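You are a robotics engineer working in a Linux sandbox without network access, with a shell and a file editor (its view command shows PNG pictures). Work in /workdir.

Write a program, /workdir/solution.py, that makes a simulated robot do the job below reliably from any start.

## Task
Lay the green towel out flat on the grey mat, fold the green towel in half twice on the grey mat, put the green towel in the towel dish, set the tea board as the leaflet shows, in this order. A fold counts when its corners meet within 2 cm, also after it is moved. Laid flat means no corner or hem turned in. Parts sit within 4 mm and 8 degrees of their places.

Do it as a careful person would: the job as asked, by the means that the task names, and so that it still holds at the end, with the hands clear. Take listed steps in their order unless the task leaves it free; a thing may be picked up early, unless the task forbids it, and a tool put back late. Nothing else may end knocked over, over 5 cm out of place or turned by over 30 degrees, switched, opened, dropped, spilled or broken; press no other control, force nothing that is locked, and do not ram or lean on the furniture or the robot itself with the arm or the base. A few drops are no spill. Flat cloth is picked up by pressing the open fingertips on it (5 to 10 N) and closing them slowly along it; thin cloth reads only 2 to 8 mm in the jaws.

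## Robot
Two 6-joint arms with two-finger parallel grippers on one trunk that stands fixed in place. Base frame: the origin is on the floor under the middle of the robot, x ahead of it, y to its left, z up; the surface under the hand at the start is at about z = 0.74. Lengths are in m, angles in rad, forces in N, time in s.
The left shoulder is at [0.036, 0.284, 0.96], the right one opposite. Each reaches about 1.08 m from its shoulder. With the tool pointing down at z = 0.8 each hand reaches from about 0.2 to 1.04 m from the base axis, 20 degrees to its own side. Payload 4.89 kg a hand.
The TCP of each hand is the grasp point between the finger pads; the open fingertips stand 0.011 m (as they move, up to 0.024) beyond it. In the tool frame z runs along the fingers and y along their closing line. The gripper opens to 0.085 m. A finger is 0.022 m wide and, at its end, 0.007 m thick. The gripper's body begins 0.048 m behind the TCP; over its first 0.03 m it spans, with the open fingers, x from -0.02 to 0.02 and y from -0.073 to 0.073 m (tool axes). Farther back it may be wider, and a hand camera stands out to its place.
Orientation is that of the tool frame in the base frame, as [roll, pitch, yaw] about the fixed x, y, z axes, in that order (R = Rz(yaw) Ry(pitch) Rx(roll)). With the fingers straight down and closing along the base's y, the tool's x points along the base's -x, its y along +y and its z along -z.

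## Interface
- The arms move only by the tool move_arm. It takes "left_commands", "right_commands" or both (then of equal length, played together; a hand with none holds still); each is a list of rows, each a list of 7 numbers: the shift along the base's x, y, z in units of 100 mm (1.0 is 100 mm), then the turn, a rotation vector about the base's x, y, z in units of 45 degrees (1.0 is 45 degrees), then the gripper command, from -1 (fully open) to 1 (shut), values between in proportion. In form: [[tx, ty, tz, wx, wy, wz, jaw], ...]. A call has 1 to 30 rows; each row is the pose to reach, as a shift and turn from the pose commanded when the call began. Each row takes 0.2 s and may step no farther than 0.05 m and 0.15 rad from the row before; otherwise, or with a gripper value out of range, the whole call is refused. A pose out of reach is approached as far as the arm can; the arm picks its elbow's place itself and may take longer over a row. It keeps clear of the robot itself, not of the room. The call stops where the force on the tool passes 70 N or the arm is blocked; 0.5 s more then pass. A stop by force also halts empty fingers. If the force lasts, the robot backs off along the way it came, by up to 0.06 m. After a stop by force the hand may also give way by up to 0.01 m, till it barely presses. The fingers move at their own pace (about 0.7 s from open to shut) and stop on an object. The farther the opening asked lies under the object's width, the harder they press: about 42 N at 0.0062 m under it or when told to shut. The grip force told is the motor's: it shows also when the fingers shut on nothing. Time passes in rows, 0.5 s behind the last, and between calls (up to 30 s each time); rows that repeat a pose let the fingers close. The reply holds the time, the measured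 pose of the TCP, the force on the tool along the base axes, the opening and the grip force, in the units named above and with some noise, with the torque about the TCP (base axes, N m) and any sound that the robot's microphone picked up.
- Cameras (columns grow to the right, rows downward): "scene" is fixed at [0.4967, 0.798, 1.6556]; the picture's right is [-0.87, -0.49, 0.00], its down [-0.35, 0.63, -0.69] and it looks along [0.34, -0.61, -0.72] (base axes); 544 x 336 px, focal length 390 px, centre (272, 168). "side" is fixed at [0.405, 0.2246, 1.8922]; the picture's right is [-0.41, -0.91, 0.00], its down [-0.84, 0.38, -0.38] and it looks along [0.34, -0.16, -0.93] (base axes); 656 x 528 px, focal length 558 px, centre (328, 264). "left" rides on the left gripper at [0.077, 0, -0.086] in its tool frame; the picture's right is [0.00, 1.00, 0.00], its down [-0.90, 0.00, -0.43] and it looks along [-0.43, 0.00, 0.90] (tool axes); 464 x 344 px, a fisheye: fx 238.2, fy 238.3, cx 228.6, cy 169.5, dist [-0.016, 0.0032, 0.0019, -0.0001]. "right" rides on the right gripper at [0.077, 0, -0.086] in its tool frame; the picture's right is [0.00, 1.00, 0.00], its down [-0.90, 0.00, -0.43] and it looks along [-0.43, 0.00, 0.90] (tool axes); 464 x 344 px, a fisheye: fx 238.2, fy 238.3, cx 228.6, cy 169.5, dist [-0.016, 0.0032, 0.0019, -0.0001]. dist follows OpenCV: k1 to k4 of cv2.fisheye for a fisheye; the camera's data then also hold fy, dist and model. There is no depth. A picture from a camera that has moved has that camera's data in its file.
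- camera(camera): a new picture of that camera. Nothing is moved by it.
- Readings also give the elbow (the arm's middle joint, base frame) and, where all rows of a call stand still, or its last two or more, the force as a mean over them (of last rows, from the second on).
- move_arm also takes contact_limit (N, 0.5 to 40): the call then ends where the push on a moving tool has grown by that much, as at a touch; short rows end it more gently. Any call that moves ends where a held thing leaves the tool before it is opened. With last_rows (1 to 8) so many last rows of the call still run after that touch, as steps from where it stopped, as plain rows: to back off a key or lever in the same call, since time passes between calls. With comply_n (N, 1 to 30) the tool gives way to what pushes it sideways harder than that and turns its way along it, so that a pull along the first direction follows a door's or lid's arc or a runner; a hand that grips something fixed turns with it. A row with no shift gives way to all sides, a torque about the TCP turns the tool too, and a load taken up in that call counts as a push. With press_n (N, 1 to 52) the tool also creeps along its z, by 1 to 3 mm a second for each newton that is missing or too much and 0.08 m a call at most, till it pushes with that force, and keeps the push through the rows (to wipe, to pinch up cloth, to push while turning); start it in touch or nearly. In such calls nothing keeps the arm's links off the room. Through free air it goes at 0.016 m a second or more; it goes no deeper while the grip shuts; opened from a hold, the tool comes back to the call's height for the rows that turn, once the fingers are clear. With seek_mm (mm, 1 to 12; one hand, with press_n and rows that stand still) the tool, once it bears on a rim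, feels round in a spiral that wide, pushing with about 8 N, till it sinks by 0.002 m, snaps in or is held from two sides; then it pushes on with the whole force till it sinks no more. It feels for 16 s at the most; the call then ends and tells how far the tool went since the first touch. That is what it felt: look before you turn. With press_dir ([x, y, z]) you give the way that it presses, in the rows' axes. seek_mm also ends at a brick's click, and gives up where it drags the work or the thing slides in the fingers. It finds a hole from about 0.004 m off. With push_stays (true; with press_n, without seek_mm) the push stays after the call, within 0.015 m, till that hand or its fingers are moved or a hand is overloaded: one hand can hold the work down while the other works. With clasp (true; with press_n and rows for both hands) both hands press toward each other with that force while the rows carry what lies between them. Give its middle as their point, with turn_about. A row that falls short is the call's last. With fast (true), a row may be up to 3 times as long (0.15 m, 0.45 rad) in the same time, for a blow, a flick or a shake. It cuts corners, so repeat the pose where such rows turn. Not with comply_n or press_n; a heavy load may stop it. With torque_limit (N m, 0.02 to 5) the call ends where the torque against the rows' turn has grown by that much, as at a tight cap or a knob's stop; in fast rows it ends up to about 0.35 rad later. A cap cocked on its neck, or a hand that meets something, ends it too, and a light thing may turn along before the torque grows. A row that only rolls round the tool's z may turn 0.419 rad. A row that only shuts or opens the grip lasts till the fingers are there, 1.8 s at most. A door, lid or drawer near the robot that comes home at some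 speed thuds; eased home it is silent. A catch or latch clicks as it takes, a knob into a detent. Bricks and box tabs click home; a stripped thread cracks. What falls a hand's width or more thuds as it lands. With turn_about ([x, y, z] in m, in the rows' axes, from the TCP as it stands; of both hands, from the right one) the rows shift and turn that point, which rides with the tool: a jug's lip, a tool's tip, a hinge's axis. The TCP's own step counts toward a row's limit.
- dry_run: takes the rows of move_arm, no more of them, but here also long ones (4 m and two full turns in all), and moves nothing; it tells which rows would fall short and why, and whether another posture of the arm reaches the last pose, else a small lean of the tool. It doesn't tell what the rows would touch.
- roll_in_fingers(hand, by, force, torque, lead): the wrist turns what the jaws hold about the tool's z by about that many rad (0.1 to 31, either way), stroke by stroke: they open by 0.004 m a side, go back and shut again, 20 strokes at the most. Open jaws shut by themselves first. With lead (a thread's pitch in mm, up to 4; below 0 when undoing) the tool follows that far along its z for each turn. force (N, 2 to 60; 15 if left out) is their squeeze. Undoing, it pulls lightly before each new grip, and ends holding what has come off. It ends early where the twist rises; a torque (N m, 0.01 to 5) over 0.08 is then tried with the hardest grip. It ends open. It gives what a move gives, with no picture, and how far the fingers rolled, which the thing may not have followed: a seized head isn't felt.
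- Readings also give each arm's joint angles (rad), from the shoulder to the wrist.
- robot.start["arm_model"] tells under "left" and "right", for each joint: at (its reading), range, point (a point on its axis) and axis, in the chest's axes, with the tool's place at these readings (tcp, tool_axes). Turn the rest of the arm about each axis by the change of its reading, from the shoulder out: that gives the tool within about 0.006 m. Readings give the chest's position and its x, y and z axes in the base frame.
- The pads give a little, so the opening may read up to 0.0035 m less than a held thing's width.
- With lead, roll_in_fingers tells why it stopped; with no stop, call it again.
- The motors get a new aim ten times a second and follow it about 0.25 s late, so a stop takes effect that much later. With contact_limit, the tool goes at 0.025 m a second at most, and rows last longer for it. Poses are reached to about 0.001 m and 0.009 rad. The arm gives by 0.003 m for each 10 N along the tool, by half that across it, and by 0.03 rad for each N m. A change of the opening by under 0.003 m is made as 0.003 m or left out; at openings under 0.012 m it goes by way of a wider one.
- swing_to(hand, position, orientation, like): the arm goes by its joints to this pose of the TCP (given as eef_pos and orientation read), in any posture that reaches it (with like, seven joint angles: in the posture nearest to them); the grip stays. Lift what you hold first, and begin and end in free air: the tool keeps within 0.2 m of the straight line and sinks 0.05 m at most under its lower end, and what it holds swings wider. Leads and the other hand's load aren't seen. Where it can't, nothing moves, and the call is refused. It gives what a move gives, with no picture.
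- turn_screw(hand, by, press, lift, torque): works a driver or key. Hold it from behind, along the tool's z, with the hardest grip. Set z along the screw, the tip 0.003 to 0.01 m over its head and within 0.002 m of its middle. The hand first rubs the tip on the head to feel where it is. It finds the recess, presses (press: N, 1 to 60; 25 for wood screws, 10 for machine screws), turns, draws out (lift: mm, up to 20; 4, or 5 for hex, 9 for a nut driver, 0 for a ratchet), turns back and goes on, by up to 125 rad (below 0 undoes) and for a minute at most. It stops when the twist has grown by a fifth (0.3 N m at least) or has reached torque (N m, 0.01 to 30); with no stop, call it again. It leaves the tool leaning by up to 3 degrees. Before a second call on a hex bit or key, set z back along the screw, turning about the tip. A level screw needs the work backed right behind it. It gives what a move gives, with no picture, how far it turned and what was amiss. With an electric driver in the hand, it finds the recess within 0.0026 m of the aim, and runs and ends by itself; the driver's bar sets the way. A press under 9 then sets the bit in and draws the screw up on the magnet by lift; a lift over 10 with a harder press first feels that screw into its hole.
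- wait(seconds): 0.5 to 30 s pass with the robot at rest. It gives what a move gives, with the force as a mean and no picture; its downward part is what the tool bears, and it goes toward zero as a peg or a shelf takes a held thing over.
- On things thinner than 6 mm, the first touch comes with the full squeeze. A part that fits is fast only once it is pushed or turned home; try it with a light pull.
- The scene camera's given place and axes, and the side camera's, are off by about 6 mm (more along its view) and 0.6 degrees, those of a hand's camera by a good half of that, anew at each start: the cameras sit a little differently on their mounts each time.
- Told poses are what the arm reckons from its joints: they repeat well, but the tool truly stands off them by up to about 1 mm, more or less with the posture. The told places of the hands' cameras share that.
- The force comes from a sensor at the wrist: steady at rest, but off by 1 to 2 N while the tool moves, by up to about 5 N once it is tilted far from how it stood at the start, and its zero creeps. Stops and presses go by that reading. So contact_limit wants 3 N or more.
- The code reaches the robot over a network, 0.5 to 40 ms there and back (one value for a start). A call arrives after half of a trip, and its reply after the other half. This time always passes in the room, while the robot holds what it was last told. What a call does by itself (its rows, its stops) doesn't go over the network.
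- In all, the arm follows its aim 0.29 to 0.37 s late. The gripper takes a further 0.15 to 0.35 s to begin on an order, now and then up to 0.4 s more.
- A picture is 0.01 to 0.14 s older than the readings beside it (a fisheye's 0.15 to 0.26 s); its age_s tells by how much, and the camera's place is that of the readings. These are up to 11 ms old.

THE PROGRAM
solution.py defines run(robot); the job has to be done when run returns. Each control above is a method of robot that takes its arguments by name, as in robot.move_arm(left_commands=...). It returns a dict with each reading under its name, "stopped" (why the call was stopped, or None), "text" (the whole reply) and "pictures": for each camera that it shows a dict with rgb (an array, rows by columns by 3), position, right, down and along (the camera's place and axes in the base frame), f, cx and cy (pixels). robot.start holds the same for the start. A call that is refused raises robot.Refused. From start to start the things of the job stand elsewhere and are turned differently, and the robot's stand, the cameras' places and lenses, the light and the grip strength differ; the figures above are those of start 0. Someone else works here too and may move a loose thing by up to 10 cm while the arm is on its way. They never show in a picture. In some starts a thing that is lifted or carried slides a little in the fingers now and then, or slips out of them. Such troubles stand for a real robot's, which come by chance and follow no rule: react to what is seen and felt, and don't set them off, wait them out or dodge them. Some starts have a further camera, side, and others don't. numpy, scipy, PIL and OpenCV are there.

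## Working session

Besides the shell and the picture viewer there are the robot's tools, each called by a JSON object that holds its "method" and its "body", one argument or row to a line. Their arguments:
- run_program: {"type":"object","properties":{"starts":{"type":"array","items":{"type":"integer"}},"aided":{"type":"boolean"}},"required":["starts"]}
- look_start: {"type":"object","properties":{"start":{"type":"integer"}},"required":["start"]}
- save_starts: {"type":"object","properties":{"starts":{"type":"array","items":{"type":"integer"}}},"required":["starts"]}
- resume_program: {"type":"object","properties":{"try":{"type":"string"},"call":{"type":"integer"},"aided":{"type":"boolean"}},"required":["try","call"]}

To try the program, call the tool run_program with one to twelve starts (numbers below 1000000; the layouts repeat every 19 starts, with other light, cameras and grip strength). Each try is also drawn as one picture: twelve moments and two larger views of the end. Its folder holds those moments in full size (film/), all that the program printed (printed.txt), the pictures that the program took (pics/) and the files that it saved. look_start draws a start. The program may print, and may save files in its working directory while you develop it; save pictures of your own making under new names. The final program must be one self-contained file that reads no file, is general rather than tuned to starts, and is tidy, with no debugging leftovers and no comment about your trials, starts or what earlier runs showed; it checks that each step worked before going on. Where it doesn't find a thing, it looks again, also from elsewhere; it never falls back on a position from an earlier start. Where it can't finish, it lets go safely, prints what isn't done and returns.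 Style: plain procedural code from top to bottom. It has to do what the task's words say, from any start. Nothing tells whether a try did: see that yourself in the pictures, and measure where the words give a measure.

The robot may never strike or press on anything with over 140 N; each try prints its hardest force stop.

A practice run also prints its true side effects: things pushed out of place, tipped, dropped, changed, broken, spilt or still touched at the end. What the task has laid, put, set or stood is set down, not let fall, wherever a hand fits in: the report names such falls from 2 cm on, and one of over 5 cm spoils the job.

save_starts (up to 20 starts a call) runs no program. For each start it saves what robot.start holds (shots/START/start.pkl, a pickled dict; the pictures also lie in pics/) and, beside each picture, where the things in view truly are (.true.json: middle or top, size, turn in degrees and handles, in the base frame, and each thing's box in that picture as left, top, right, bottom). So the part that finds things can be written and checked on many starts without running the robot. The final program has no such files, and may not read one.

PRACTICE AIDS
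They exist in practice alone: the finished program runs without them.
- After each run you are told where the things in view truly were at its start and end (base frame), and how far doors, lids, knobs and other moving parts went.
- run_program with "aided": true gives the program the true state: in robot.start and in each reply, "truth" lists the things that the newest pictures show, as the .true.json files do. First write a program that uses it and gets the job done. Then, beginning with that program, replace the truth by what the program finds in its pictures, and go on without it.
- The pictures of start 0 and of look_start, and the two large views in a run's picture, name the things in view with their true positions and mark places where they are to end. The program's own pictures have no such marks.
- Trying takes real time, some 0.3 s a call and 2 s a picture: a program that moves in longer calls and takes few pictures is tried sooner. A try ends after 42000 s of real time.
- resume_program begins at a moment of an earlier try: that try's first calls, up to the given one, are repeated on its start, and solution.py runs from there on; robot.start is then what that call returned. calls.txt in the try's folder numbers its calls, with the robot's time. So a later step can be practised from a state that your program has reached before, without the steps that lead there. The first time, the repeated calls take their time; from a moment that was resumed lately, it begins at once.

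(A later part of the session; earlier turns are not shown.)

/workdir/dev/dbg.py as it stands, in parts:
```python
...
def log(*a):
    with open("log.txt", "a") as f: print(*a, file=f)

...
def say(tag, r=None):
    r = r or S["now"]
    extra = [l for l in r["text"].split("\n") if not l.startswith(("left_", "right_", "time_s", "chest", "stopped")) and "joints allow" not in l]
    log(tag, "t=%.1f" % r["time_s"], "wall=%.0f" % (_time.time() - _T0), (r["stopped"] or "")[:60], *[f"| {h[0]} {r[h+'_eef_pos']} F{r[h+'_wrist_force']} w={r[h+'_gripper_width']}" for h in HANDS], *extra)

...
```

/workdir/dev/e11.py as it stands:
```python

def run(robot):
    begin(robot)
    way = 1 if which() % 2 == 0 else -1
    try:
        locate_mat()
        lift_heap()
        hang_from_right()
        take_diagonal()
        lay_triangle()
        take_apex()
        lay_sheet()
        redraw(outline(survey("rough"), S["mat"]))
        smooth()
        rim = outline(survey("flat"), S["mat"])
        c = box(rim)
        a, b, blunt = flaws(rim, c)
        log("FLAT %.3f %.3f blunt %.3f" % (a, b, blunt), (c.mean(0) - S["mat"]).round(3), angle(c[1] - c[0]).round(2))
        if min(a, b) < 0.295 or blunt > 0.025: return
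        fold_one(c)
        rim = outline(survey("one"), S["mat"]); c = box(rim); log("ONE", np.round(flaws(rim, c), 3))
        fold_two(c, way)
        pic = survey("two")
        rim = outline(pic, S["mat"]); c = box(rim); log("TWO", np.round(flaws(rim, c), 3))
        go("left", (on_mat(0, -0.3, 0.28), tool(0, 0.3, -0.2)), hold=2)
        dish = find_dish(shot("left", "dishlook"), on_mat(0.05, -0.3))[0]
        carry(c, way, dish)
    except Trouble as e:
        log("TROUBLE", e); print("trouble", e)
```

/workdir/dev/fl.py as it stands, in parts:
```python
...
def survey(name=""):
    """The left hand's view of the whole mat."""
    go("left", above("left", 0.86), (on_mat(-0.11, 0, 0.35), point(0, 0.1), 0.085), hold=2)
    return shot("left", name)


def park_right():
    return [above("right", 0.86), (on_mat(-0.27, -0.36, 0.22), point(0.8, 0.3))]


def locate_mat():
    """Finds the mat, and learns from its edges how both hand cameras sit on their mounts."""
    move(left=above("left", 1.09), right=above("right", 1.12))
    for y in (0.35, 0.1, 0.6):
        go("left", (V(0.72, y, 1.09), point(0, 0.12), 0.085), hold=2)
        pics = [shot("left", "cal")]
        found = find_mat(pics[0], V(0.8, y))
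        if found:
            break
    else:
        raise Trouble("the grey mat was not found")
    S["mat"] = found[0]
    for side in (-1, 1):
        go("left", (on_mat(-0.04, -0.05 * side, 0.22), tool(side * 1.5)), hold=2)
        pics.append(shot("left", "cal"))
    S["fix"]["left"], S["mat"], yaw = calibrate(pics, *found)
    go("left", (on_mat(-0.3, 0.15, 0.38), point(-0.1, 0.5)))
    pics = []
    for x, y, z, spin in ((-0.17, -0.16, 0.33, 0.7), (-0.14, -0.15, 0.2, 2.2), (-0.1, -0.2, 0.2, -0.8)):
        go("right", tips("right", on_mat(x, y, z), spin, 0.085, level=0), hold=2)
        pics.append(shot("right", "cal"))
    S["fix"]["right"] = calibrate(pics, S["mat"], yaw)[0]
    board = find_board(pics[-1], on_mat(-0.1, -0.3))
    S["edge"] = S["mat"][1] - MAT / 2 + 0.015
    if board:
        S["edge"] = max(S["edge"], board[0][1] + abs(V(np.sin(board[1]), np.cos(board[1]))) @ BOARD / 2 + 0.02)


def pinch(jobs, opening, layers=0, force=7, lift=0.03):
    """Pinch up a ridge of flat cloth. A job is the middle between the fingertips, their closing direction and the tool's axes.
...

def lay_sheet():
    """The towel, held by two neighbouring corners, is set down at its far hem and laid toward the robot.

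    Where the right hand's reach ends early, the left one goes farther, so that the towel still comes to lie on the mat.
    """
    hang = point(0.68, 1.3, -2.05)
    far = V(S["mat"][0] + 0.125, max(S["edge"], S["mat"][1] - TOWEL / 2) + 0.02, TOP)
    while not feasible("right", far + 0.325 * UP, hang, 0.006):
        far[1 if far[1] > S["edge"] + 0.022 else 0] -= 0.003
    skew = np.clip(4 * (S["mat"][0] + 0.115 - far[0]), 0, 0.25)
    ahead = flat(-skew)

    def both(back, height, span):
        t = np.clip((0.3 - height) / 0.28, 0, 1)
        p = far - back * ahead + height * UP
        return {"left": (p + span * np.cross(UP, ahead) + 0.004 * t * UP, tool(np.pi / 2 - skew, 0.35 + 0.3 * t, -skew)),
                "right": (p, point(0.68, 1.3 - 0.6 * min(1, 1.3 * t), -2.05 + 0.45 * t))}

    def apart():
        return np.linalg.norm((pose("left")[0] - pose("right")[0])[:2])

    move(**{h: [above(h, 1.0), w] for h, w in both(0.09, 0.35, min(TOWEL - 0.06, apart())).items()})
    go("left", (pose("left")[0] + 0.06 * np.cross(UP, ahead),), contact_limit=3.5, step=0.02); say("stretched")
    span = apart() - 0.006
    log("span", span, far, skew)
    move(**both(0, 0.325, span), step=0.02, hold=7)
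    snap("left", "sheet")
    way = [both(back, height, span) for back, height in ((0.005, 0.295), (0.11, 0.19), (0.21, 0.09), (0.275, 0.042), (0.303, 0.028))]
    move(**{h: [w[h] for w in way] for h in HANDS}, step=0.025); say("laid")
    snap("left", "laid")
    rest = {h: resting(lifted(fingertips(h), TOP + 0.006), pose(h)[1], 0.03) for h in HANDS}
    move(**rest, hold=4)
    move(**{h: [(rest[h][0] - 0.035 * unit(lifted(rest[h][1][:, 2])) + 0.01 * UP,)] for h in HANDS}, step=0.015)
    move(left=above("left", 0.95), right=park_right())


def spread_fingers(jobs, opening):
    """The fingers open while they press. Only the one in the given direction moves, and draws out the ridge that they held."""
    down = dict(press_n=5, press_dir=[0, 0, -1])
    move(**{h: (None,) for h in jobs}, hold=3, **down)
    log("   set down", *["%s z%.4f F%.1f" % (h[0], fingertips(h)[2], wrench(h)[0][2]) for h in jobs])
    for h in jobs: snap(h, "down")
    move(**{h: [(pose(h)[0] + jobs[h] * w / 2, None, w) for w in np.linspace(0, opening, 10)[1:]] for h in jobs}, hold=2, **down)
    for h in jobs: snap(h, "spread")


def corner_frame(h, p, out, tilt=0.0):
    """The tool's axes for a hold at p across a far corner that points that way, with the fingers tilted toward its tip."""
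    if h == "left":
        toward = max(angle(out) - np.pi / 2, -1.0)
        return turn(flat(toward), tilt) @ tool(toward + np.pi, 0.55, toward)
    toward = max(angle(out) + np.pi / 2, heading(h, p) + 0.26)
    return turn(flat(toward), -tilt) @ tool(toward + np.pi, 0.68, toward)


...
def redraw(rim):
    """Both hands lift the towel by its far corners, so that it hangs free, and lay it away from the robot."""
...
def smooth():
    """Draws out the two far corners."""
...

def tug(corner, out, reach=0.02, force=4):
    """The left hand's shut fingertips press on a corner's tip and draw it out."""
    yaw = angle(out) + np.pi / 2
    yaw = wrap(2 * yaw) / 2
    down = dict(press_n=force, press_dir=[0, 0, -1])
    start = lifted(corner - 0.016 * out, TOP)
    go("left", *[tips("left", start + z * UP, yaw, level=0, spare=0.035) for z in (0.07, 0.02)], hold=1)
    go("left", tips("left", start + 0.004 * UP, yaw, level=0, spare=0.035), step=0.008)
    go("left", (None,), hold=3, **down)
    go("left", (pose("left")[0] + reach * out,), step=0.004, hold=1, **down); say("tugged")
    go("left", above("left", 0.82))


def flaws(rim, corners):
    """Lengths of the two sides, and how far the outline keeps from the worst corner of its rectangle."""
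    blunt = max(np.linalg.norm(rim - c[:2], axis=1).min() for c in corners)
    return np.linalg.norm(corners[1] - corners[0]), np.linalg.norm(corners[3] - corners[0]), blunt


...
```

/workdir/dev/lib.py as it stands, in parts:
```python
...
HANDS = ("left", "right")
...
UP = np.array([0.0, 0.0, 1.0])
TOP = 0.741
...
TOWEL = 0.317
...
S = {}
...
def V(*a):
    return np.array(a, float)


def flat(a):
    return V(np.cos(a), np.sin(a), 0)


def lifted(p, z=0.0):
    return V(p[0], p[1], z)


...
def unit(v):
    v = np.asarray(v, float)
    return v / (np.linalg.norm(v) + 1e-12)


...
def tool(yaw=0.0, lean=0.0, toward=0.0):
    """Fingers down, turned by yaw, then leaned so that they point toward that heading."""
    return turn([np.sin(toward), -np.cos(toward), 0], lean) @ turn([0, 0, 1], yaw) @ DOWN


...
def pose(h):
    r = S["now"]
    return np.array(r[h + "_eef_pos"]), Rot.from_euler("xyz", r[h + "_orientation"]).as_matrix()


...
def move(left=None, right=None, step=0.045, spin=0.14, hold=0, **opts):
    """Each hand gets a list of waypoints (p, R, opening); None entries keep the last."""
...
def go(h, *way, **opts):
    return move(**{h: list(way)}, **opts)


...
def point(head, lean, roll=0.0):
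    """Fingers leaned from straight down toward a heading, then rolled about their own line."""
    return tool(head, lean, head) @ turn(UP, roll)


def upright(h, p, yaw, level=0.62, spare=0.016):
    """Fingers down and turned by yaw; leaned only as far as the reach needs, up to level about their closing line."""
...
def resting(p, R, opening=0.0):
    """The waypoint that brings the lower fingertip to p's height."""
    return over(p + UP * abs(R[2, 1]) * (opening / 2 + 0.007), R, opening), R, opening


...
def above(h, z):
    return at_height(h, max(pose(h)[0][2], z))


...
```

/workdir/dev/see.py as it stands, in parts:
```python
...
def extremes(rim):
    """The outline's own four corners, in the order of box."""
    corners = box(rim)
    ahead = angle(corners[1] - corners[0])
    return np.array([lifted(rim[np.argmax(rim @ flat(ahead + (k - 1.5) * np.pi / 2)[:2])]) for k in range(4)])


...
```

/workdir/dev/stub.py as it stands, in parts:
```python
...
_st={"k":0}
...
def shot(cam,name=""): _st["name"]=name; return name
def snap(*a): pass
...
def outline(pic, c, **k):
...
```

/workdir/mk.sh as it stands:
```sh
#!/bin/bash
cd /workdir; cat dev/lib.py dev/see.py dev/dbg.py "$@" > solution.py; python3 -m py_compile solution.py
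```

View /workdir/start0/pics/000_side.png

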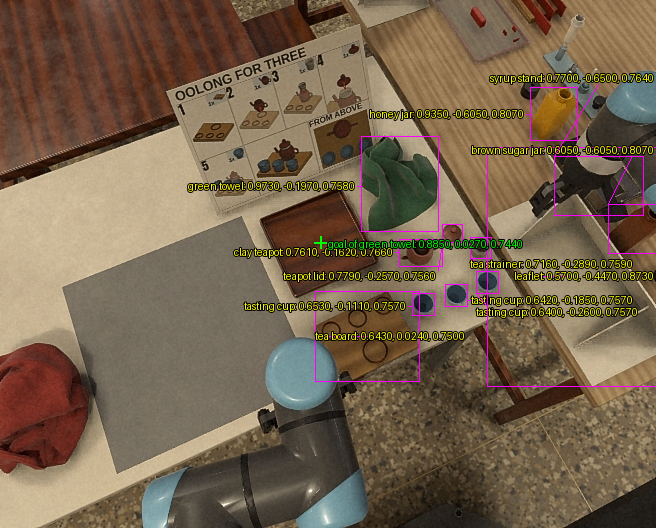

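```bash
cd /workdir; cp dev/fl.py dev/old/fl_033.py; python3 - <<'E'
s=open('dev/fl.py').read()
a=s.index('def lay_sheet'); b=s.index('def spread_fingers')
s=s[:a]+'''def lay_sheet():
    """The towel, held by two neighbouring corners, is set down at its far hem and laid toward the robot.

    The held hem is let go beyond the table's edge, where it hangs out straight.
    """
    far = V(S["front"] + TOWEL - 0.065, S["lane"] - TOWEL / 2 + 0.02, TOP)
    ahead = flat(0)

    def both(back, height, span):
        t = np.clip((0.3 - height) / 0.28, 0, 1)
        p = far - back * ahead + height * UP
        return {"left": (p + [0, span, 0.004 * t], tool(np.pi / 2, 0.35 + 0.3 * t)),
                "right": (p, point(0.68, 1.3 - 0.6 * min(1, 1.3 * t), -2.05 + 0.45 * t))}

    def apart():
        return np.linalg.norm((pose("left")[0] - pose("right")[0])[:2])

    move(**{h: [above(h, 1.0), w] for h, w in both(0.05, 0.35, min(TOWEL - 0.06, apart())).items()})
    go("left", (pose("left")[0] + [0, 0.06, 0],), contact_limit=3.5, step=0.02); say("stretched")
    span = apart() - 0.006
    log("span", span, far)
    move(**both(0, 0.325, span), step=0.02, hold=7)
    snap("left", "sheet")
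    way = [both(back, height, span) for back, height in ((0.005, 0.295), (0.11, 0.19), (0.21, 0.09), (0.275, 0.035), (0.303, 0.0))]
    move(**{h: [w[h] for w in way] for h in HANDS}, step=0.025); say("laid")
    snap("left", "laid")
    move(**{h: (None, None, 0.04) for h in HANDS}, hold=4)
    move(**{h: [(pose(h)[0] - 0.05 * pose(h)[1][:, 2],)] for h in HANDS}, step=0.015)
    move(left=above("left", 0.95), right=park_right())


'''+s[b:]
a=s.index('def corner_frame'); b=s.index('def tug(')
s=s[:a]+'''def walk_on():
    """Tugs at the two far corners in turn draw the towel onto the mat and smooth it."""
    goals = {k: V(S["mat"][0] + 0.135, S["lane"] + side * TOWEL / 2, 0) for k, side in ((1, -1), (2, 1))}
    for _ in range(12):
        tops = extremes(outline(survey("walk"), S["mat"]))
        lag = {k: goals[k][0] - tops[k][0] for k in goals}
        k = max(lag, key=lag.get)
        if lag[k] < 0.012:
            break
        drift = (goals[1] + goals[2] - tops[1] - tops[2])[1] / 2
        stroke = min(lag[k] + 0.004, lag[k] - lag[3 - k] + 0.028, 0.055)
        side = 2 * k - 3
        way = V(stroke, side * 0.3 * stroke + np.clip(drift, -0.25 * stroke, 0.25 * stroke), 0)
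        log("   walk", k, "lag %.3f %.3f" % (lag[1], lag[2]), "hem %.3f" % np.linalg.norm(tops[1] - tops[2]), way.round(3))
        tug(tops[k] - 0.024 * unit(V(1, side, 0)), way)


'''+s[b:]
a=s.index('def tug('); b=s.index('def flaws')
s=s[:a]+'''def tug(start, way, force=4):
    """The left hand's shut fingertips press lightly on the cloth and slide it along."""
    down = dict(press_n=force, press_dir=[0, 0, -1])
    R = upright("left", lifted(start + way, TOP), -np.pi / 2, level=0, spare=0.03)
    go("left", *[resting(lifted(start, TOP + z), R) for z in (0.07, 0.015)])
    go("left", resting(lifted(start, TOP + 0.004), R), step=0.008)
    go("left", (None,), hold=3, **down)
    go("left", (pose("left")[0] + way,), step=0.005, hold=1, **down)


'''+s[b:]
s=s.replace('''BOARD / 2 + 0.02)
''','''BOARD / 2 + 0.02)
    S["front"] = S["mat"][0] - 0.243
    S["lane"] = max(S["mat"][1] - 0.01, S["edge"] + TOWEL / 2)
''')
open('dev/fl.py','w').write(s)
e=open('dev/e11.py').read()
e=e.replace('''        redraw(outline(survey("rough"), S["mat"]))
        smooth()
''','''        walk_on()
''').replace('survey("flat")','shot("left","flat")')
open('dev/e11.py','w').write(e)
E
cat dev/stub.py; ./mk.sh dev/fl.py dev/e11.py; python3 dev/fake.py 0 1 6 7 9 16
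```

```text
import json as _j, glob as _g
_st={"k":0}
_my=truth("grey mat",_fake.start)[0]["top"][1]
def shot(cam,name=""): _st["name"]=name; return name
def snap(*a): pass
def find_mat(p,c): return V(.81,_my,0),0.0
def find_dish(p,c): return V(.885,_my-.343,0),0.0
def find_board(p,c): return V(.67,.113 if which() in (1,4) else _my-.34,0),1.6
def calibrate(p,m,y): return np.zeros(6),m,y
def towel_mask(pic,c,half,z):
    t=truth("green towel",_fake.start)[0]["centre"]; X,Y=np.meshgrid(*[np.arange(-half,half,.001)]*2)
    return np.hypot(X+c[0]-t[0],Y+c[1]-t[1])<.07
def hanging_tip(pics,top):
    _st["k"]+=1
    return top-[0,0,(.3 if top[1]<_my-.2 and top[0]>.72 else .33 if _st["k"]<4 and _st.get("twice") else .42)]
_st["twice"]=True
def outline(pic, c, **k):
    x,y=.77,_my-.01; way = 1 if which() % 2 == 0 else -1
    if pic=="triangle":
        A=V(0.60,_my-0.2); P=[A,A+0.3*flat(1.36-.78)[:2],A+.424*flat(1.36)[:2]]
    elif pic=="rough":
        A=V(.86-(_my>.4)*.05,_my-.18); u=flat(-.15-(_my>.4)*.15)[:2]; l=V(-u[1],u[0]); P=[A-.3*u,A,A+.31*l,A+.31*l-.3*u]
    elif pic in ("laid","flat"):
        A,u=placement(); A=A[:2]; u=u[:2]; l=V(-u[1],u[0]); P=[A-.31*u,A,A+.31*l,A+.31*l-.31*u]
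    else:
        x0,x1,y0,y1={"over":(.55,.81,y-.158,y+.158),"flat":(x-.158,x+.158,y-.158,y+.158),"one":(.63,.79,y-.158,y+.158),"two":(.63,.79,y-.079+way*.079,y+.079+way*.079)}[pic]
        P=[V(x0,y0),V(x1,y0),V(x1,y1),V(x0,y1)]
    n=len(P)
    return np.concatenate([np.linspace(P[i],P[(i+1)%n],int(np.linalg.norm(P[i]-P[(i+1)%n])*1000),endpoint=False) for i in range(n)])
def width(h): return max(0.003,S["now"][h+"_gripper_width"])
_T=Trouble
class Trouble(Exception):
    def __init__(s,*a):
        import traceback; print(a,[f.line[:60] for f in traceback.extract_stack()[2:-2]]); print(open('log.txt').read().split('\n')[-2][:300])
0 KeyError('walk') ['walk_on()', 'tops = extremes(outline(survey("walk"), S["mat"]))', '']
laid t=162.5 wall=1  | l [0.516, 0.5325, 0.745] F[0.0, 0.0, 0.0] w=0.0015 | r [0.516, 0.2215, 0.741] F[0.0, 0.0, 0.0] w=0.0015
1 KeyError('walk') ['walk_on()', 'tops = extremes(outline(survey("walk"), S["mat"]))', '']
laid t=163.3 wall=1  | l [0.516, 0.554, 0.745] F[0.0, 0.0, 0.0] w=0.0015 | r [0.516, 0.243, 0.741] F[0.0, 0.0, 0.0] w=0.0015
6 KeyError('walk') ['walk_on()', 'tops = extremes(outline(survey("walk"), S["mat"]))', '']
laid t=163.5 wall=1  | l [0.516, 0.4325, 0.745] F[0.0, 0.0, 0.0] w=0.0015 | r [0.516, 0.1215, 0.741] F[0.0, 0.0, 0.0] w=0.0015
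7 KeyError('walk') ['walk_on()', 'tops = extremes(outline(survey("walk"), S["mat"]))', '']
laid t=162.7 wall=1  | l [0.516, 0.6325, 0.745] F[0.0, 0.0, 0.0] w=0.0015 | r [0.516, 0.3215, 0.741] F[0.0, 0.0, 0.0] w=0.0015
9 KeyError('walk') ['walk_on()', 'tops = extremes(outline(survey("walk"), S["mat"]))', '']
laid t=162.1 wall=1  | l [0.516, 0.5825, 0.745] F[0.0, 0.0, 0.0] w=0.0015 | r [0.516, 0.2715, 0.741] F[0.0, 0.0, 0.0] w=0.0015
16 KeyError('walk') ['walk_on()', 'tops = extremes(outline(survey("walk"), S["mat"]))', '']
laid t=164.1 wall=1  | l [0.516, 0.4825, 0.745] F[0.0, 0.0, 0.0] w=0.0015 | r [0.516, 0.1715, 0.741] F[0.0, 0.0, 0.0] w=0.0015
```

```bash
cd /workdir; python3 - <<'E'
s=open('dev/stub.py').read()
a=s.index('    elif pic=="rough"'); b=s.index('    else:\n        x0')
s=s[:a]+'''    elif pic=="walk":
        _st["w"]=_st.get("w",-1)+1; n=_st["w"]; y=S["lane"]; a=min(.945,.82+.05*((n+1)//2)); b=min(.945,.821+.05*(n//2))
        P=[V(.6,y-.158),V(a,y-.158),V(b,y+.158),V(.6,y+.158)]
'''+s[b:]
open('dev/stub.py','w').write(s)
E
python3 dev/fake.py 0 1 6 7 9 16
```

```text
0 ok 334 gap [0.031, 41.0, 4.0, 2.0] spare {'left': [0.007, 149.0], 'right': [0.006, 20.0]}
1 ok 330 gap [0.031, 41.0, 4.0, 2.0] spare {'left': [0.007, 148.0], 'right': [0.008, 9.0]}
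6 ok 335 gap [0.01, 41.0, 4.0, 2.0] spare {'left': [0.004, 149.0], 'right': [0.017, 9.0]}
7 ok 329 gap [0.053, 41.0, 4.0, 2.0] spare {'left': [0.022, 107.0], 'right': [0.002, 10.0]}
9 ok 329 gap [0.042, 41.0, 4.0, 2.0] spare {'left': [0.006, 149.0], 'right': [0.006, 9.0]}
16 ok 336 gap [0.021, 41.0, 4.0, 2.0] spare {'left': [0.007, 149.0], 'right': [0.007, 9.0]}
```

{"method": "run_program", "body": {
  "starts": [0,1,2,3,4,5,6,7,9,10,11,16],
  "aided": true
}}

```text
start 0: the program ran to its end; ended at 314 s after 148 calls; force stops 0; side effects: none; picture: runs/034_start0/film.png
truly, at the start (base frame, m): green towel middle [0.973, -0.197, 0.758], its own corners [[0.983, -0.15, 0.741], [1.053, -0.249, 0.766], [0.984, -0.303, 0.741], [0.864, -0.089, 0.741]], 32% lying open; grey mat top [0.81, 0.37, 0.741], turned -90.0 degrees; towel dish top [0.885, 0.027, 0.744], turned -90.0 degrees; tea board middle [0.643, 0.024, 0.75], turned 92.0 degrees; clay teapot middle [0.761, -0.162, 0.766], turned -94.0 degrees; tea strainer middle [0.716, -0.289, 0.759], turned -172.0 degrees; teapot lid middle [0.779, -0.257, 0.756], turned -94.0 degrees; tasting cup middle [0.653, -0.111, 0.757], turned 87.0 degrees; tasting cup middle [0.642, -0.185, 0.757], turned -84.0 degrees; tasting cup middle [0.64, -0.26, 0.757], turned -64.0 degrees; leaflet middle [0.57, -0.447, 0.873], turned 0.0 degrees; brown sugar jar middle [0.605, -0.605, 0.807], turned 0.0 degrees; syrup stand middle [0.77, -0.65, 0.764], turned 0.0 degrees; pump collar middle [0.495, -0.63, 0.755], turned 0.0 degrees; honey jar middle [0.935, -0.605, 0.807], turned 0.0 degrees
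truly, at the end (base frame, m): green towel middle [0.664, 0.348, 0.733], its own corners [[0.821, 0.194, 0.742], [0.811, 0.512, 0.747], [0.551, 0.498, 0.672], [0.567, 0.184, 0.677]], 82% lying open; grey mat top [0.81, 0.37, 0.741], turned -90.0 degrees; towel dish top [0.885, 0.027, 0.744], turned -90.0 degrees; tea board middle [0.643, 0.024, 0.75], turned 92.0 degrees; clay teapot middle [0.761, -0.162, 0.766], turned -94.0 degrees; tea strainer middle [0.716, -0.289, 0.759], turned -172.0 degrees; teapot lid middle [0.779, -0.257, 0.756], turned -94.0 degrees; tasting cup middle [0.653, -0.111, 0.757], turned 87.0 degrees; tasting cup middle [0.642, -0.185, 0.757], turned -84.0 degrees; tasting cup middle [0.64, -0.26, 0.757], turned -64.0 degrees; red staff t-shirt middle [0.787, 0.693, 0.786], its own corners (two of the hem, then the upper outer ends) [[0.829, 0.792, 0.742], [0.811, 0.76, 0.741], [0.747, 0.79, 0.77], [0.761, 0.79, 0.744]], the middle of its top edge [0.765, 0.635, 0.818], 12% lying open; towel dish middle [0.885, 0.027, 0.75], turned -90.0 degrees

start 1: the program ran to its end; ended at 299 s after 140 calls; force stops 0; side effects: tea cloth is still touched; picture: runs/034_start1/film.png
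truly, at the start (base frame, m): green towel middle [0.935, -0.209, 0.76], its own corners [[0.973, -0.142, 0.741], [1.008, -0.274, 0.741], [0.902, -0.201, 0.791], [0.902, -0.085, 0.741]], 28% lying open; grey mat top [0.81, 0.37, 0.741], turned -90.0 degrees; towel dish top [0.885, 0.027, 0.744], turned -90.0 degrees; tea board middle [0.672, 0.113, 0.751], turned 94.0 degrees; clay teapot middle [0.734, -0.101, 0.766], turned -88.0 degrees; tea strainer middle [0.711, -0.262, 0.759], turned -79.0 degrees; teapot lid middle [0.781, -0.259, 0.756], turned -95.0 degrees; tasting cup middle [0.64, -0.066, 0.757], turned 58.0 degrees; tasting cup middle [0.653, -0.192, 0.757], turned -93.0 degrees; tasting cup middle [0.624, -0.267, 0.757], turned 140.0 degrees; leaflet middle [0.57, -0.447, 0.873], turned 0.0 degrees; brown sugar jar middle [0.605, -0.605, 0.807], turned 0.0 degrees; syrup stand middle [0.77, -0.65, 0.764], turned 0.0 degrees; honey jar middle [0.935, -0.605, 0.807], turned 0.0 degrees; pump collar middle [0.495, -0.63, 0.755], turned 0.0 degrees
truly, at the end (base frame, m): green towel middle [0.683, 0.372, 0.738], its own corners [[0.548, 0.518, 0.692], [0.828, 0.539, 0.745], [0.848, 0.221, 0.742], [0.55, 0.206, 0.712]], 91% lying open; grey mat top [0.81, 0.37, 0.741], turned -90.0 degrees; towel dish top [0.885, 0.027, 0.744], turned -90.0 degrees; tea board middle [0.672, 0.113, 0.751], turned 94.0 degrees; clay teapot middle [0.734, -0.101, 0.766], turned -88.0 degrees; tea strainer middle [0.711, -0.262, 0.759], turned -79.0 degrees; teapot lid middle [0.781, -0.259, 0.756], turned -95.0 degrees; tasting cup middle [0.64, -0.066, 0.757], turned 58.0 degrees; tasting cup middle [0.653, -0.192, 0.757], turned -93.0 degrees; tasting cup middle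 [0.624, -0.267, 0.757], turned 140.0 degrees; towel dish middle [0.885, 0.027, 0.75], turned -90.0 degrees; leaflet middle [1.151, -0.079, 0.873], turned -85.0 degrees

start 2: the program ran to its end; ended at 308 s after 141 calls; force stops 0; side effects: none; picture: runs/034_start2/film.png
truly, at the start (base frame, m): green towel middle [0.919, -0.218, 0.76], its own corners [[0.963, -0.148, 0.741], [0.989, -0.276, 0.741], [0.889, -0.207, 0.781], [0.885, -0.114, 0.741]], 26% lying open; grey mat top [0.81, 0.37, 0.741], turned -90.0 degrees; towel dish top [0.885, 0.027, 0.744], turned -90.0 degrees; tea board middle [0.671, 0.03, 0.75], turned -100.0 degrees; clay teapot middle [0.712, -0.158, 0.766], turned -95.0 degrees; tea strainer middle [0.71, -0.261, 0.759], turned -91.0 degrees; teapot lid middle [0.784, -0.267, 0.756], turned -69.0 degrees; tasting cup middle [0.636, -0.12, 0.757], turned -82.0 degrees; tasting cup middle [0.63, -0.193, 0.757], turned 175.0 degrees; tasting cup middle [0.616, -0.28, 0.757], turned -101.0 degrees; leaflet middle [0.57, -0.447, 0.873], turned 0.0 degrees; brown sugar jar middle [0.605, -0.605, 0.807], turned 0.0 degrees
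truly, at the end (base frame, m): green towel middle [0.647, 0.335, 0.726], its own corners [[0.564, 0.487, 0.648], [0.791, 0.495, 0.742], [0.792, 0.179, 0.742], [0.568, 0.177, 0.648]], 72% lying open; grey mat top [0.81, 0.37, 0.741], turned -90.0 degrees; towel dish top [0.885, 0.027, 0.744], turned -90.0 degrees; tea board middle [0.671, 0.03, 0.75], turned -100.0 degrees; clay teapot middle [0.712, -0.158, 0.766], turned -95.0 degrees; tea strainer middle [0.71, -0.261, 0.759], turned -91.0 degrees; teapot lid middle [0.784, -0.267, 0.756], turned -69.0 degrees; tasting cup middle [0.636, -0.12, 0.757], turned -82.0 degrees; tasting cup middle [0.63, -0.193, 0.757], turned 175.0 degrees; tasting cup middle [0.616, -0.28, 0.757], turned -101.0 degrees; red staff t-shirt middle [0.787, 0.693, 0.786], its own corners (two of the hem, then the upper outer ends) [[0.829, 0.792, 0.742], [0.811, 0.76, 0.741], [0.747, 0.79, 0.77], [0.761, 0.79, 0.744]], the middle of its top edge [0.765, 0.635, 0.818], 12% lying open; towel dish middle [0.885, 0.027, 0.75], turned -90.0 degrees

start 3: the program ran to its end; ended at 307 s after 140 calls; force stops 0; side effects: tea cloth is still touched; picture: runs/034_start3/film.png
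truly, at the start (base frame, m): green towel middle [0.945, -0.203, 0.764], its own corners [[0.981, -0.145, 0.762], [1.006, -0.266, 0.741], [0.917, -0.206, 0.796], [0.934, -0.113, 0.741]], 25% lying open; grey mat top [0.81, 0.37, 0.741], turned -90.0 degrees; towel dish top [0.885, 0.027, 0.744], turned -90.0 degrees; tea board middle [0.668, 0.039, 0.75], turned -86.0 degrees; clay teapot middle [0.71, -0.15, 0.766], turned -102.0 degrees; tea strainer middle [0.72, -0.275, 0.759], turned 125.0 degrees; teapot lid middle [0.804, -0.28, 0.756], turned -96.0 degrees; tasting cup middle [0.625, -0.101, 0.757], turned -92.0 degrees; tasting cup middle [0.619, -0.171, 0.757], turned -87.0 degrees; tasting cup middle [0.635, -0.269, 0.757], turned -79.0 degrees; leaflet middle [0.57, -0.447, 0.873], turned 0.0 degrees; brown sugar jar middle [0.605, -0.605, 0.807], turned 0.0 degrees; towel dish middle [0.885, 0.027, 0.75], turned -90.0 degrees; syrup stand middle [0.77, -0.65, 0.764], turned 0.0 degrees; honey jar middle [0.935, -0.605, 0.807], turned 0.0 degrees; pump collar middle [0.495, -0.63, 0.755], turned 0.0 degrees
truly, at the end (base frame, m): green towel middle [0.683, 0.36, 0.738], its own corners [[0.841, 0.519, 0.741], [0.835, 0.202, 0.743], [0.558, 0.201, 0.694], [0.568, 0.51, 0.699]], 90% lying open; grey mat top [0.81, 0.37, 0.741], turned -90.0 degrees; towel dish top [0.885, 0.027, 0.744], turned -90.0 degrees; tea board middle [0.668, 0.039, 0.75], turned -86.0 degrees; clay teapot middle [0.71, -0.15, 0.766], turned -102.0 degrees; tea strainer middle [0.72, -0.275, 0.759], turned 125.0 degrees; teapot lid middle [0.804, -0.28, 0.756], turned -96.0 degrees; tasting cup middle [0.625, -0.101, 0.757], turned -92.0 degrees; tasting cup middle [0.619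, -0.171, 0.757], turned -87.0 degrees; tasting cup middle [0.635, -0.269, 0.757], turned -79.0 degrees; red staff t-shirt middle [0.787, 0.693, 0.786], its own corners (two of the hem, then the upper outer ends) [[0.829, 0.792, 0.742], [0.811, 0.76, 0.741], [0.747, 0.79, 0.77], [0.761, 0.79, 0.744]], the middle of its top edge [0.765, 0.635, 0.818], 12% lying open; towel dish middle [0.885, 0.027, 0.75], turned -90.0 degrees

start 4: the program ran to its end; ended at 300 s after 138 calls; force stops 0; side effects: tea cloth is still touched; picture: runs/034_start4/film.png
truly, at the start (base frame, m): green towel middle [0.939, -0.207, 0.761], its own corners [[0.978, -0.145, 0.741], [1.016, -0.274, 0.741], [0.872, -0.194, 0.767], [0.874, -0.116, 0.741]], 26% lying open; grey mat top [0.81, 0.37, 0.741], turned -90.0 degrees; towel dish top [0.885, 0.027, 0.744], turned -90.0 degrees; tea board middle [0.676, 0.118, 0.751], turned -179.0 degrees; clay teapot middle [0.705, -0.164, 0.766], turned -89.0 degrees; tea strainer middle [0.696, -0.266, 0.759], turned -53.0 degrees; teapot lid middle [0.778, -0.276, 0.756], turned -174.0 degrees; tasting cup middle [0.666, -0.065, 0.757], turned -114.0 degrees; tasting cup middle [0.618, -0.191, 0.757], turned -73.0 degrees; tasting cup middle [0.618, -0.295, 0.757], turned -125.0 degrees; pump barrel middle [0.436, -0.755, 0.814], turned 0.0 degrees; pump collar middle [0.495, -0.63, 0.755], turned 0.0 degrees; brown sugar jar middle [0.605, -0.605, 0.807], turned 0.0 degrees; pump plunger middle [0.548, -0.755, 0.785], turned 0.0 degrees; leaflet middle [0.57, -0.446, 0.873], turned 0.0 degrees; parts drainer middle [0.52, -0.755, 0.764], turned 0.0 degrees
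truly, at the end (base frame, m): green towel middle [0.642, 0.354, 0.725], its own corners [[0.786, 0.509, 0.742], [0.554, 0.506, 0.645], [0.564, 0.193, 0.648], [0.792, 0.203, 0.742]], 71% lying open; grey mat top [0.81, 0.37, 0.741], turned -90.0 degrees; towel dish top [0.885, 0.027, 0.744], turned -90.0 degrees; tea board middle [0.676, 0.118, 0.751], turned -179.0 degrees; clay teapot middle [0.705, -0.164, 0.766], turned -89.0 degrees; tea strainer middle [0.696, -0.266, 0.759], turned -53.0 degrees; teapot lid middle [0.778, -0.276, 0.756], turned -174.0 degrees; tasting cup middle [0.666, -0.065, 0.757], turned -114.0 degrees; tasting cup middle [0.618, -0.191, 0.757], turned -73.0 degrees; tasting cup middle [0.618, -0.295, 0.757], turned -125.0 degrees; towel dish middle [0.885, 0.027, 0.75], turned -90.0 degrees

start 5: the program ran to its end; ended at 301 s after 139 calls; force stops 0; side effects: tea cloth is still touched; picture: runs/034_start5/film.png
truly, at the start (base frame, m): green towel middle [0.935, -0.214, 0.759], its own corners [[0.974, -0.144, 0.741], [0.998, -0.277, 0.741], [0.902, -0.192, 0.776], [0.895, -0.11, 0.741]], 26% lying open; grey mat top [0.81, 0.37, 0.741], turned -90.0 degrees; towel dish top [0.885, 0.027, 0.744], turned -90.0 degrees; tea board middle [0.676, 0.031, 0.75], turned -82.0 degrees; clay teapot middle [0.726, -0.144, 0.766], turned 94.0 degrees; tea strainer middle [0.732, -0.299, 0.759], turned 3.0 degrees; teapot lid middle [0.779, -0.237, 0.756], turned -95.0 degrees; tasting cup middle [0.651, -0.119, 0.757], turned -86.0 degrees; tasting cup middle [0.622, -0.186, 0.757], turned -79.0 degrees; tasting cup middle [0.648, -0.269, 0.757], turned -10.0 degrees; leaflet middle [0.57, -0.447, 0.873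], turned 0.0 degrees; brown sugar jar middle [0.605, -0.605, 0.807], turned 0.0 degrees
truly, at the end (base frame, m): green towel middle [0.698, 0.345, 0.74], its own corners [[0.846, 0.513, 0.742], [0.866, 0.195, 0.742], [0.551, 0.178, 0.733], [0.56, 0.491, 0.708]], 96% lying open; grey mat top [0.81, 0.37, 0.741], turned -90.0 degrees; towel dish top [0.885, 0.027, 0.744], turned -90.0 degrees; tea board middle [0.676, 0.031, 0.75], turned -82.0 degrees; clay teapot middle [0.726, -0.144, 0.766], turned 94.0 degrees; tea strainer middle [0.732, -0.299, 0.759], turned 3.0 degrees; teapot lid middle [0.779, -0.237, 0.756], turned -95.0 degrees; tasting cup middle [0.651, -0.119, 0.757], turned -86.0 degrees; tasting cup middle [0.622, -0.186, 0.757], turned -79.0 degrees; tasting cup middle [0.648, -0.269, 0.757], turned -10.0 degrees; towel dish middle [0.885, 0.027, 0.75], turned -90.0 degrees; leaflet middle [1.17, -0.025, 0.873], turned -88.0 degrees

start 6: the program ran to its end; ended at 291 s after 141 calls; force stops 0; side effects: tea cloth is still touched; picture: runs/034_start6/film.png
truly, at the start (base frame, m): green towel middle [0.919, -0.318, 0.76], its own corners [[0.963, -0.247, 0.741], [0.989, -0.376, 0.741], [0.889, -0.307, 0.781], [0.885, -0.214, 0.741]], 26% lying open; grey mat top [0.81, 0.27, 0.741], turned -90.0 degrees; towel dish top [0.885, -0.073, 0.744], turned -90.0 degrees; tea board middle [0.666, -0.048, 0.75], turned -106.0 degrees; clay teapot middle [0.742, -0.265, 0.766], turned -26.0 degrees; tea strainer middle [0.716, -0.382, 0.759], turned -162.0 degrees; teapot lid middle [0.785, -0.356, 0.756], turned -94.0 degrees; tasting cup middle [0.634, -0.205, 0.757], turned -9.0 degrees; tasting cup middle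 [0.625, -0.331, 0.757], turned -89.0 degrees; tasting cup middle [0.627, -0.394, 0.757], turned -4.0 degrees; leaflet middle [0.57, -0.546, 0.873], turned 0.0 degrees; brown sugar jar middle [0.605, -0.705, 0.807], turned 0.0 degrees; towel dish middle [0.885, -0.073, 0.75], turned -90.0 degrees
truly, at the end (base frame, m): green towel middle [0.714, 0.247, 0.742], its own corners [[0.866, 0.411, 0.742], [0.552, 0.397, 0.733], [0.563, 0.081, 0.741], [0.881, 0.093, 0.742]], 100% lying open; grey mat top [0.81, 0.27, 0.741], turned -90.0 degrees; towel dish top [0.885, -0.073, 0.744], turned -90.0 degrees; tea board middle [0.666, -0.048, 0.75], turned -106.0 degrees; clay teapot middle [0.742, -0.265, 0.766], turned -26.0 degrees; tea strainer middle [0.716, -0.382, 0.759], turned -162.0 degrees; teapot lid middle [0.785, -0.356, 0.756], turned -94.0 degrees; tasting cup middle [0.634, -0.205, 0.757], turned -9.0 degrees; tasting cup middle [0.625, -0.331, 0.757], turned -89.0 degrees; tasting cup middle [0.627, -0.394, 0.757], turned -4.0 degrees; towel dish middle [0.885, -0.073, 0.75], turned -90.0 degrees; leaflet middle [1.158, -0.094, 0.873], turned -103.0 degrees

start 7: the program ran to its end; ended at 52 s after 24 calls; force stops 0; side effects: none; picture: runs/034_start7/film.png
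truly, at the start (base frame, m): green towel middle [0.939, -0.115, 0.761], its own corners [[0.97, -0.043, 0.741], [1.022, -0.169, 0.741], [0.902, -0.136, 0.789], [0.889, -0.007, 0.741]], 31% lying open; grey mat top [0.81, 0.47, 0.741], turned -90.0 degrees; towel dish top [0.885, 0.127, 0.744], turned -90.0 degrees; tea board middle [0.656, 0.155, 0.75], turned -98.0 degrees; clay teapot middle [0.738, -0.051, 0.766], turned -70.0 degrees; tea strainer middle [0.709, -0.165, 0.759], turned -95.0 degrees; teapot lid middle [0.771, -0.174, 0.756], turned -93.0 degrees; tasting cup middle [0.645, 0.01, 0.757], turned -102.0 degrees; tasting cup middle [0.617, -0.105, 0.757], turned 25.0 degrees; tasting cup middle [0.64, -0.188, 0.757], turned 108.0 degrees; leaflet middle [0.57, -0.347, 0.873], turned 0.0 degrees; brown sugar jar middle [0.605, -0.505, 0.807], turned 0.0 degrees; towel dish middle [0.885, 0.127, 0.75], turned -90.0 degrees; syrup stand middle [0.77, -0.55, 0.764], turned 0.0 degrees
truly, at the end (base frame, m): green towel middle [0.93, -0.12, 0.758], its own corners [[0.972, -0.043, 0.741], [1.022, -0.169, 0.741], [0.865, -0.268, 0.741], [0.824, -0.04, 0.741]], 34% lying open; grey mat top [0.81, 0.47, 0.741], turned -90.0 degrees; towel dish top [0.885, 0.127, 0.744], turned -90.0 degrees; tea board middle [0.656, 0.155, 0.75], turned -98.0 degrees; clay teapot middle [0.738, -0.051, 0.766], turned -70.0 degrees; tea strainer middle [0.709, -0.165, 0.759], turned -95.0 degrees; teapot lid middle [0.771, -0.174, 0.756], turned -93.0 degrees; tasting cup middle [0.645, 0.01, 0.757], turned -102.0 degrees; tasting cup middle [0.617, -0.105, 0.757], turned 25.0 degrees; tasting cup middle [0.64, -0.188, 0.757], turned 108.0 degrees; towel dish middle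 [0.885, 0.127, 0.75], turned -90.0 degrees; leaflet middle [1.192, 0.06, 0.873], turned -88.0 degrees; leaflet middle [0.57, -0.347, 0.873], turned 0.0 degrees; honey jar middle [0.935, -0.505, 0.807], turned 0.0 degrees
trouble stopped in row 3 (right hand): the held thing left the tool; the commanded pose is now the measured one

start 9: the program ran to its end; ended at 296 s after 139 calls; force stops 0; side effects: tea cloth is still touched; picture: runs/034_start9/film.png
truly, at the start (base frame, m): green towel middle [0.942, -0.167, 0.76], its own corners [[0.982, -0.095, 0.741], [1.015, -0.229, 0.741], [0.896, -0.156, 0.774], [0.918, -0.053, 0.741]], 31% lying open; grey mat top [0.81, 0.42, 0.741], turned -90.0 degrees; towel dish top [0.885, 0.077, 0.744], turned -90.0 degrees; tea board middle [0.673, 0.078, 0.75], turned -86.0 degrees; clay teapot middle [0.71, -0.089, 0.766], turned -94.0 degrees; tea strainer middle [0.78, -0.117, 0.759], turned -93.0 degrees; teapot lid middle [0.772, -0.206, 0.756], turned -91.0 degrees; tasting cup middle [0.613, -0.057, 0.757], turned -89.0 degrees; tasting cup middle [0.621, -0.156, 0.757], turned -79.0 degrees; tasting cup middle [0.632, -0.249, 0.757], turned -26.0 degrees; leaflet middle [0.57, -0.397, 0.873], turned 0.0 degrees; towel dish middle [0.885, 0.077, 0.75], turned -90.0 degrees; brown sugar jar middle [0.605, -0.555, 0.807], turned 0.0 degrees
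truly, at the end (base frame, m): green towel middle [0.774, 0.445, 0.744], its own corners [[0.818, 0.538, 0.742], [0.668, 0.627, 0.744], [0.593, 0.324, 0.741], [0.891, 0.264, 0.744]], 87% lying open; grey mat top [0.81, 0.42, 0.741], turned -90.0 degrees; towel dish top [0.885, 0.077, 0.744], turned -90.0 degrees; tea board middle [0.673, 0.078, 0.75], turned -86.0 degrees; clay teapot middle [0.71, -0.089, 0.766], turned -94.0 degrees; tea strainer middle [0.78, -0.117, 0.759], turned -93.0 degrees; teapot lid middle [0.772, -0.206, 0.756], turned -91.0 degrees; tasting cup middle [0.613, -0.057, 0.757], turned -89.0 degrees; tasting cup middle [0.621, -0.156, 0.757], turned -79.0 degrees; tasting cup middle [0.632, -0.249, 0.757], turned -26.0 degrees; red staff t-shirt middle [0.787, 0.743, 0.786], its own corners (two of the hem, then the upper outer ends) [[0.829, 0.842, 0.742], [0.811, 0.81, 0.741], [0.747, 0.84, 0.77], [0.761, 0.84, 0.744]], the middle of its top edge [0.765, 0.685, 0.818], 12% lying open; towel dish middle [0.885, 0.077, 0.75], turned -90.0 degrees

start 10: the program ran to its end; ended at 296 s after 139 calls; force stops 0; side effects: tea cloth is still touched; picture: runs/034_start10/film.png
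truly, at the start (base frame, m): green towel middle [0.951, -0.22, 0.761], its own corners [[0.994, -0.16, 0.757], [1.011, -0.279, 0.741], [0.875, -0.205, 0.746], [0.92, -0.127, 0.741]], 22% lying open; grey mat top [0.81, 0.37, 0.741], turned -90.0 degrees; towel dish top [0.885, 0.027, 0.744], turned -90.0 degrees; tea board middle [0.676, 0.023, 0.75], turned -94.0 degrees; clay teapot middle [0.729, -0.165, 0.766], turned -84.0 degrees; tea strainer middle [0.711, -0.275, 0.759], turned -11.0 degrees; teapot lid middle [0.777, -0.262, 0.756], turned 84.0 degrees; tasting cup middle [0.642, -0.123, 0.757], turned -104.0 degrees; tasting cup middle [0.603, -0.197, 0.757], turned 97.0 degrees; tasting cup middle [0.634, -0.263, 0.757], turned -91.0 degrees; leaflet middle [0.57, -0.447, 0.873], turned 0.0 degrees; brown sugar jar middle [0.605, -0.605, 0.807], turned 0.0 degrees; towel dish middle [0.885, 0.027, 0.75], turned -90.0 degrees; pump collar middle [0.495, -0.63, 0.755], turned 0.0 degrees
truly, at the end (base frame, m): green towel middle [0.668, 0.345, 0.735], its own corners [[0.814, 0.513, 0.742], [0.552, 0.491, 0.676], [0.548, 0.179, 0.692], [0.81, 0.212, 0.742]], 83% lying open; grey mat top [0.81, 0.37, 0.741], turned -90.0 degrees; towel dish top [0.885, 0.027, 0.744], turned -90.0 degrees; tea board middle [0.676, 0.023, 0.75], turned -94.0 degrees; clay teapot middle [0.729, -0.165, 0.766], turned -84.0 degrees; tea strainer middle [0.711, -0.275, 0.759], turned -11.0 degrees; teapot lid middle [0.777, -0.262, 0.756], turned 84.0 degrees; tasting cup middle [0.642, -0.123, 0.757], turned -104.0 degrees; tasting cup middle [0.603, -0.197, 0.757], turned 97.0 degrees; tasting cup middle [0.634, -0.263, 0.757], turned -91.0 degrees; red staff t-shirt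 middle [0.786, 0.693, 0.786], its own corners (two of the hem, then the upper outer ends) [[0.829, 0.792, 0.742], [0.811, 0.76, 0.741], [0.747, 0.79, 0.77], [0.761, 0.79, 0.744]], the middle of its top edge [0.765, 0.635, 0.818], 12% lying open; towel dish middle [0.885, 0.027, 0.75], turned -90.0 degrees

start 11: the program ran to its end; ended at 303 s after 139 calls; force stops 0; side effects: none; picture: runs/034_start11/film.png
truly, at the start (base frame, m): green towel middle [0.939, -0.206, 0.759], its own corners [[0.977, -0.138, 0.741], [1.004, -0.266, 0.741], [0.918, -0.182, 0.778], [0.899, -0.108, 0.741]], 24% lying open; grey mat top [0.81, 0.37, 0.741], turned -90.0 degrees; towel dish top [0.885, 0.027, 0.744], turned -90.0 degrees; tea board middle [0.679, 0.022, 0.75], turned -91.0 degrees; clay teapot middle [0.704, -0.154, 0.766], turned 91.0 degrees; tea strainer middle [0.732, -0.251, 0.759], turned 156.0 degrees; teapot lid middle [0.808, -0.271, 0.756], turned -81.0 degrees; tasting cup middle [0.618, -0.108, 0.757], turned -95.0 degrees; tasting cup middle [0.605, -0.182, 0.757], turned 79.0 degrees; tasting cup middle [0.62, -0.256, 0.757], turned 82.0 degrees; leaflet middle [0.57, -0.446, 0.873], turned 0.0 degrees; brown sugar jar middle [0.605, -0.605, 0.807], turned 0.0 degrees; towel dish middle [0.885, 0.027, 0.75], turned -90.0 degrees; pump collar middle [0.495, -0.63, 0.755], turned 0.0 degrees; syrup stand middle [0.77, -0.65, 0.764], turned 0.0 degrees
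truly, at the end (base frame, m): green towel middle [0.724, 0.334, 0.742], its own corners [[0.873, 0.505, 0.742], [0.558, 0.476, 0.738], [0.58, 0.162, 0.743], [0.882, 0.193, 0.742]], 99% lying open; grey mat top [0.81, 0.37, 0.741], turned -90.0 degrees; towel dish top [0.885, 0.027, 0.744], turned -90.0 degrees; tea board middle [0.679, 0.022, 0.75], turned -91.0 degrees; clay teapot middle [0.704, -0.154, 0.766], turned 91.0 degrees; tea strainer middle [0.732, -0.251, 0.759], turned 156.0 degrees; teapot lid middle [0.808, -0.271, 0.756], turned -81.0 degrees; tasting cup middle [0.618, -0.108, 0.757], turned -95.0 degrees; tasting cup middle [0.605, -0.182, 0.757], turned 79.0 degrees; tasting cup middle [0.62, -0.256, 0.757], turned 82.0 degrees; red staff t-shirt middle [0.786, 0.694, 0.786], its own corners (two of the hem, then the upper outer ends) [[0.829, 0.792, 0.742], [0.811, 0.76, 0.741], [0.747, 0.79, 0.77], [0.761, 0.79, 0.744]], the middle of its top edge [0.764, 0.635, 0.818], 12% lying open; towel dish middle [0.885, 0.027, 0.75], turned -90.0 degrees

start 16: the program ran to its end; ended at 133 s after 75 calls; force stops 0; side effects: tea cloth is still touched; picture: runs/034_start16/film.png
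truly, at the start (base frame, m): green towel middle [0.944, -0.288, 0.76], its own corners [[0.99, -0.205, 0.741], [1.004, -0.342, 0.744], [0.908, -0.29, 0.789], [0.9, -0.186, 0.741]], 29% lying open; grey mat top [0.81, 0.32, 0.741], turned -90.0 degrees; towel dish top [0.885, -0.023, 0.744], turned -90.0 degrees; tea board middle [0.688, 0.002, 0.75], turned -93.0 degrees; clay teapot middle [0.716, -0.183, 0.766], turned -94.0 degrees; tea strainer middle [0.699, -0.319, 0.759], turned -74.0 degrees; teapot lid middle [0.81, -0.329, 0.756], turned -80.0 degrees; tasting cup middle [0.637, -0.153, 0.757], turned -106.0 degrees; tasting cup middle [0.618, -0.231, 0.757], turned 135.0 degrees; tasting cup middle [0.626, -0.334, 0.757], turned -95.0 degrees; leaflet middle [0.57, -0.496, 0.873], turned 0.0 degrees; brown sugar jar middle [0.605, -0.655, 0.807], turned 0.0 degrees; pump collar middle [0.495, -0.68, 0.755], turned 0.0 degrees; syrup stand middle [0.77, -0.7, 0.764], turned 0.0 degrees; towel dish middle [0.885, -0.023, 0.75], turned -90.0 degrees
truly, at the end (base frame, m): green towel middle [0.704, 0.223, 1.325], its own corners [[0.686, 0.207, 1.51], [0.648, 0.271, 1.302], [0.67, 0.228, 1.132], [0.708, 0.195, 1.202]], 12% lying open; grey mat top [0.81, 0.32, 0.741], turned -90.0 degrees; towel dish top [0.885, -0.023, 0.744], turned -90.0 degrees; tea board middle [0.688, 0.002, 0.75], turned -93.0 degrees; clay teapot middle [0.716, -0.183, 0.766], turned -94.0 degrees; tea strainer middle [0.699, -0.319, 0.759], turned -74.0 degrees; teapot lid middle [0.81, -0.329, 0.756], turned -80.0 degrees; tasting cup middle [0.637, -0.153, 0.757], turned -106.0 degrees; tasting cup middle [0.618, -0.231, 0.757], turned 135.0 degrees; tasting cup middle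 [0.626, -0.334, 0.757], turned -95.0 degrees
trouble no corner of the hanging towel could be caught
```

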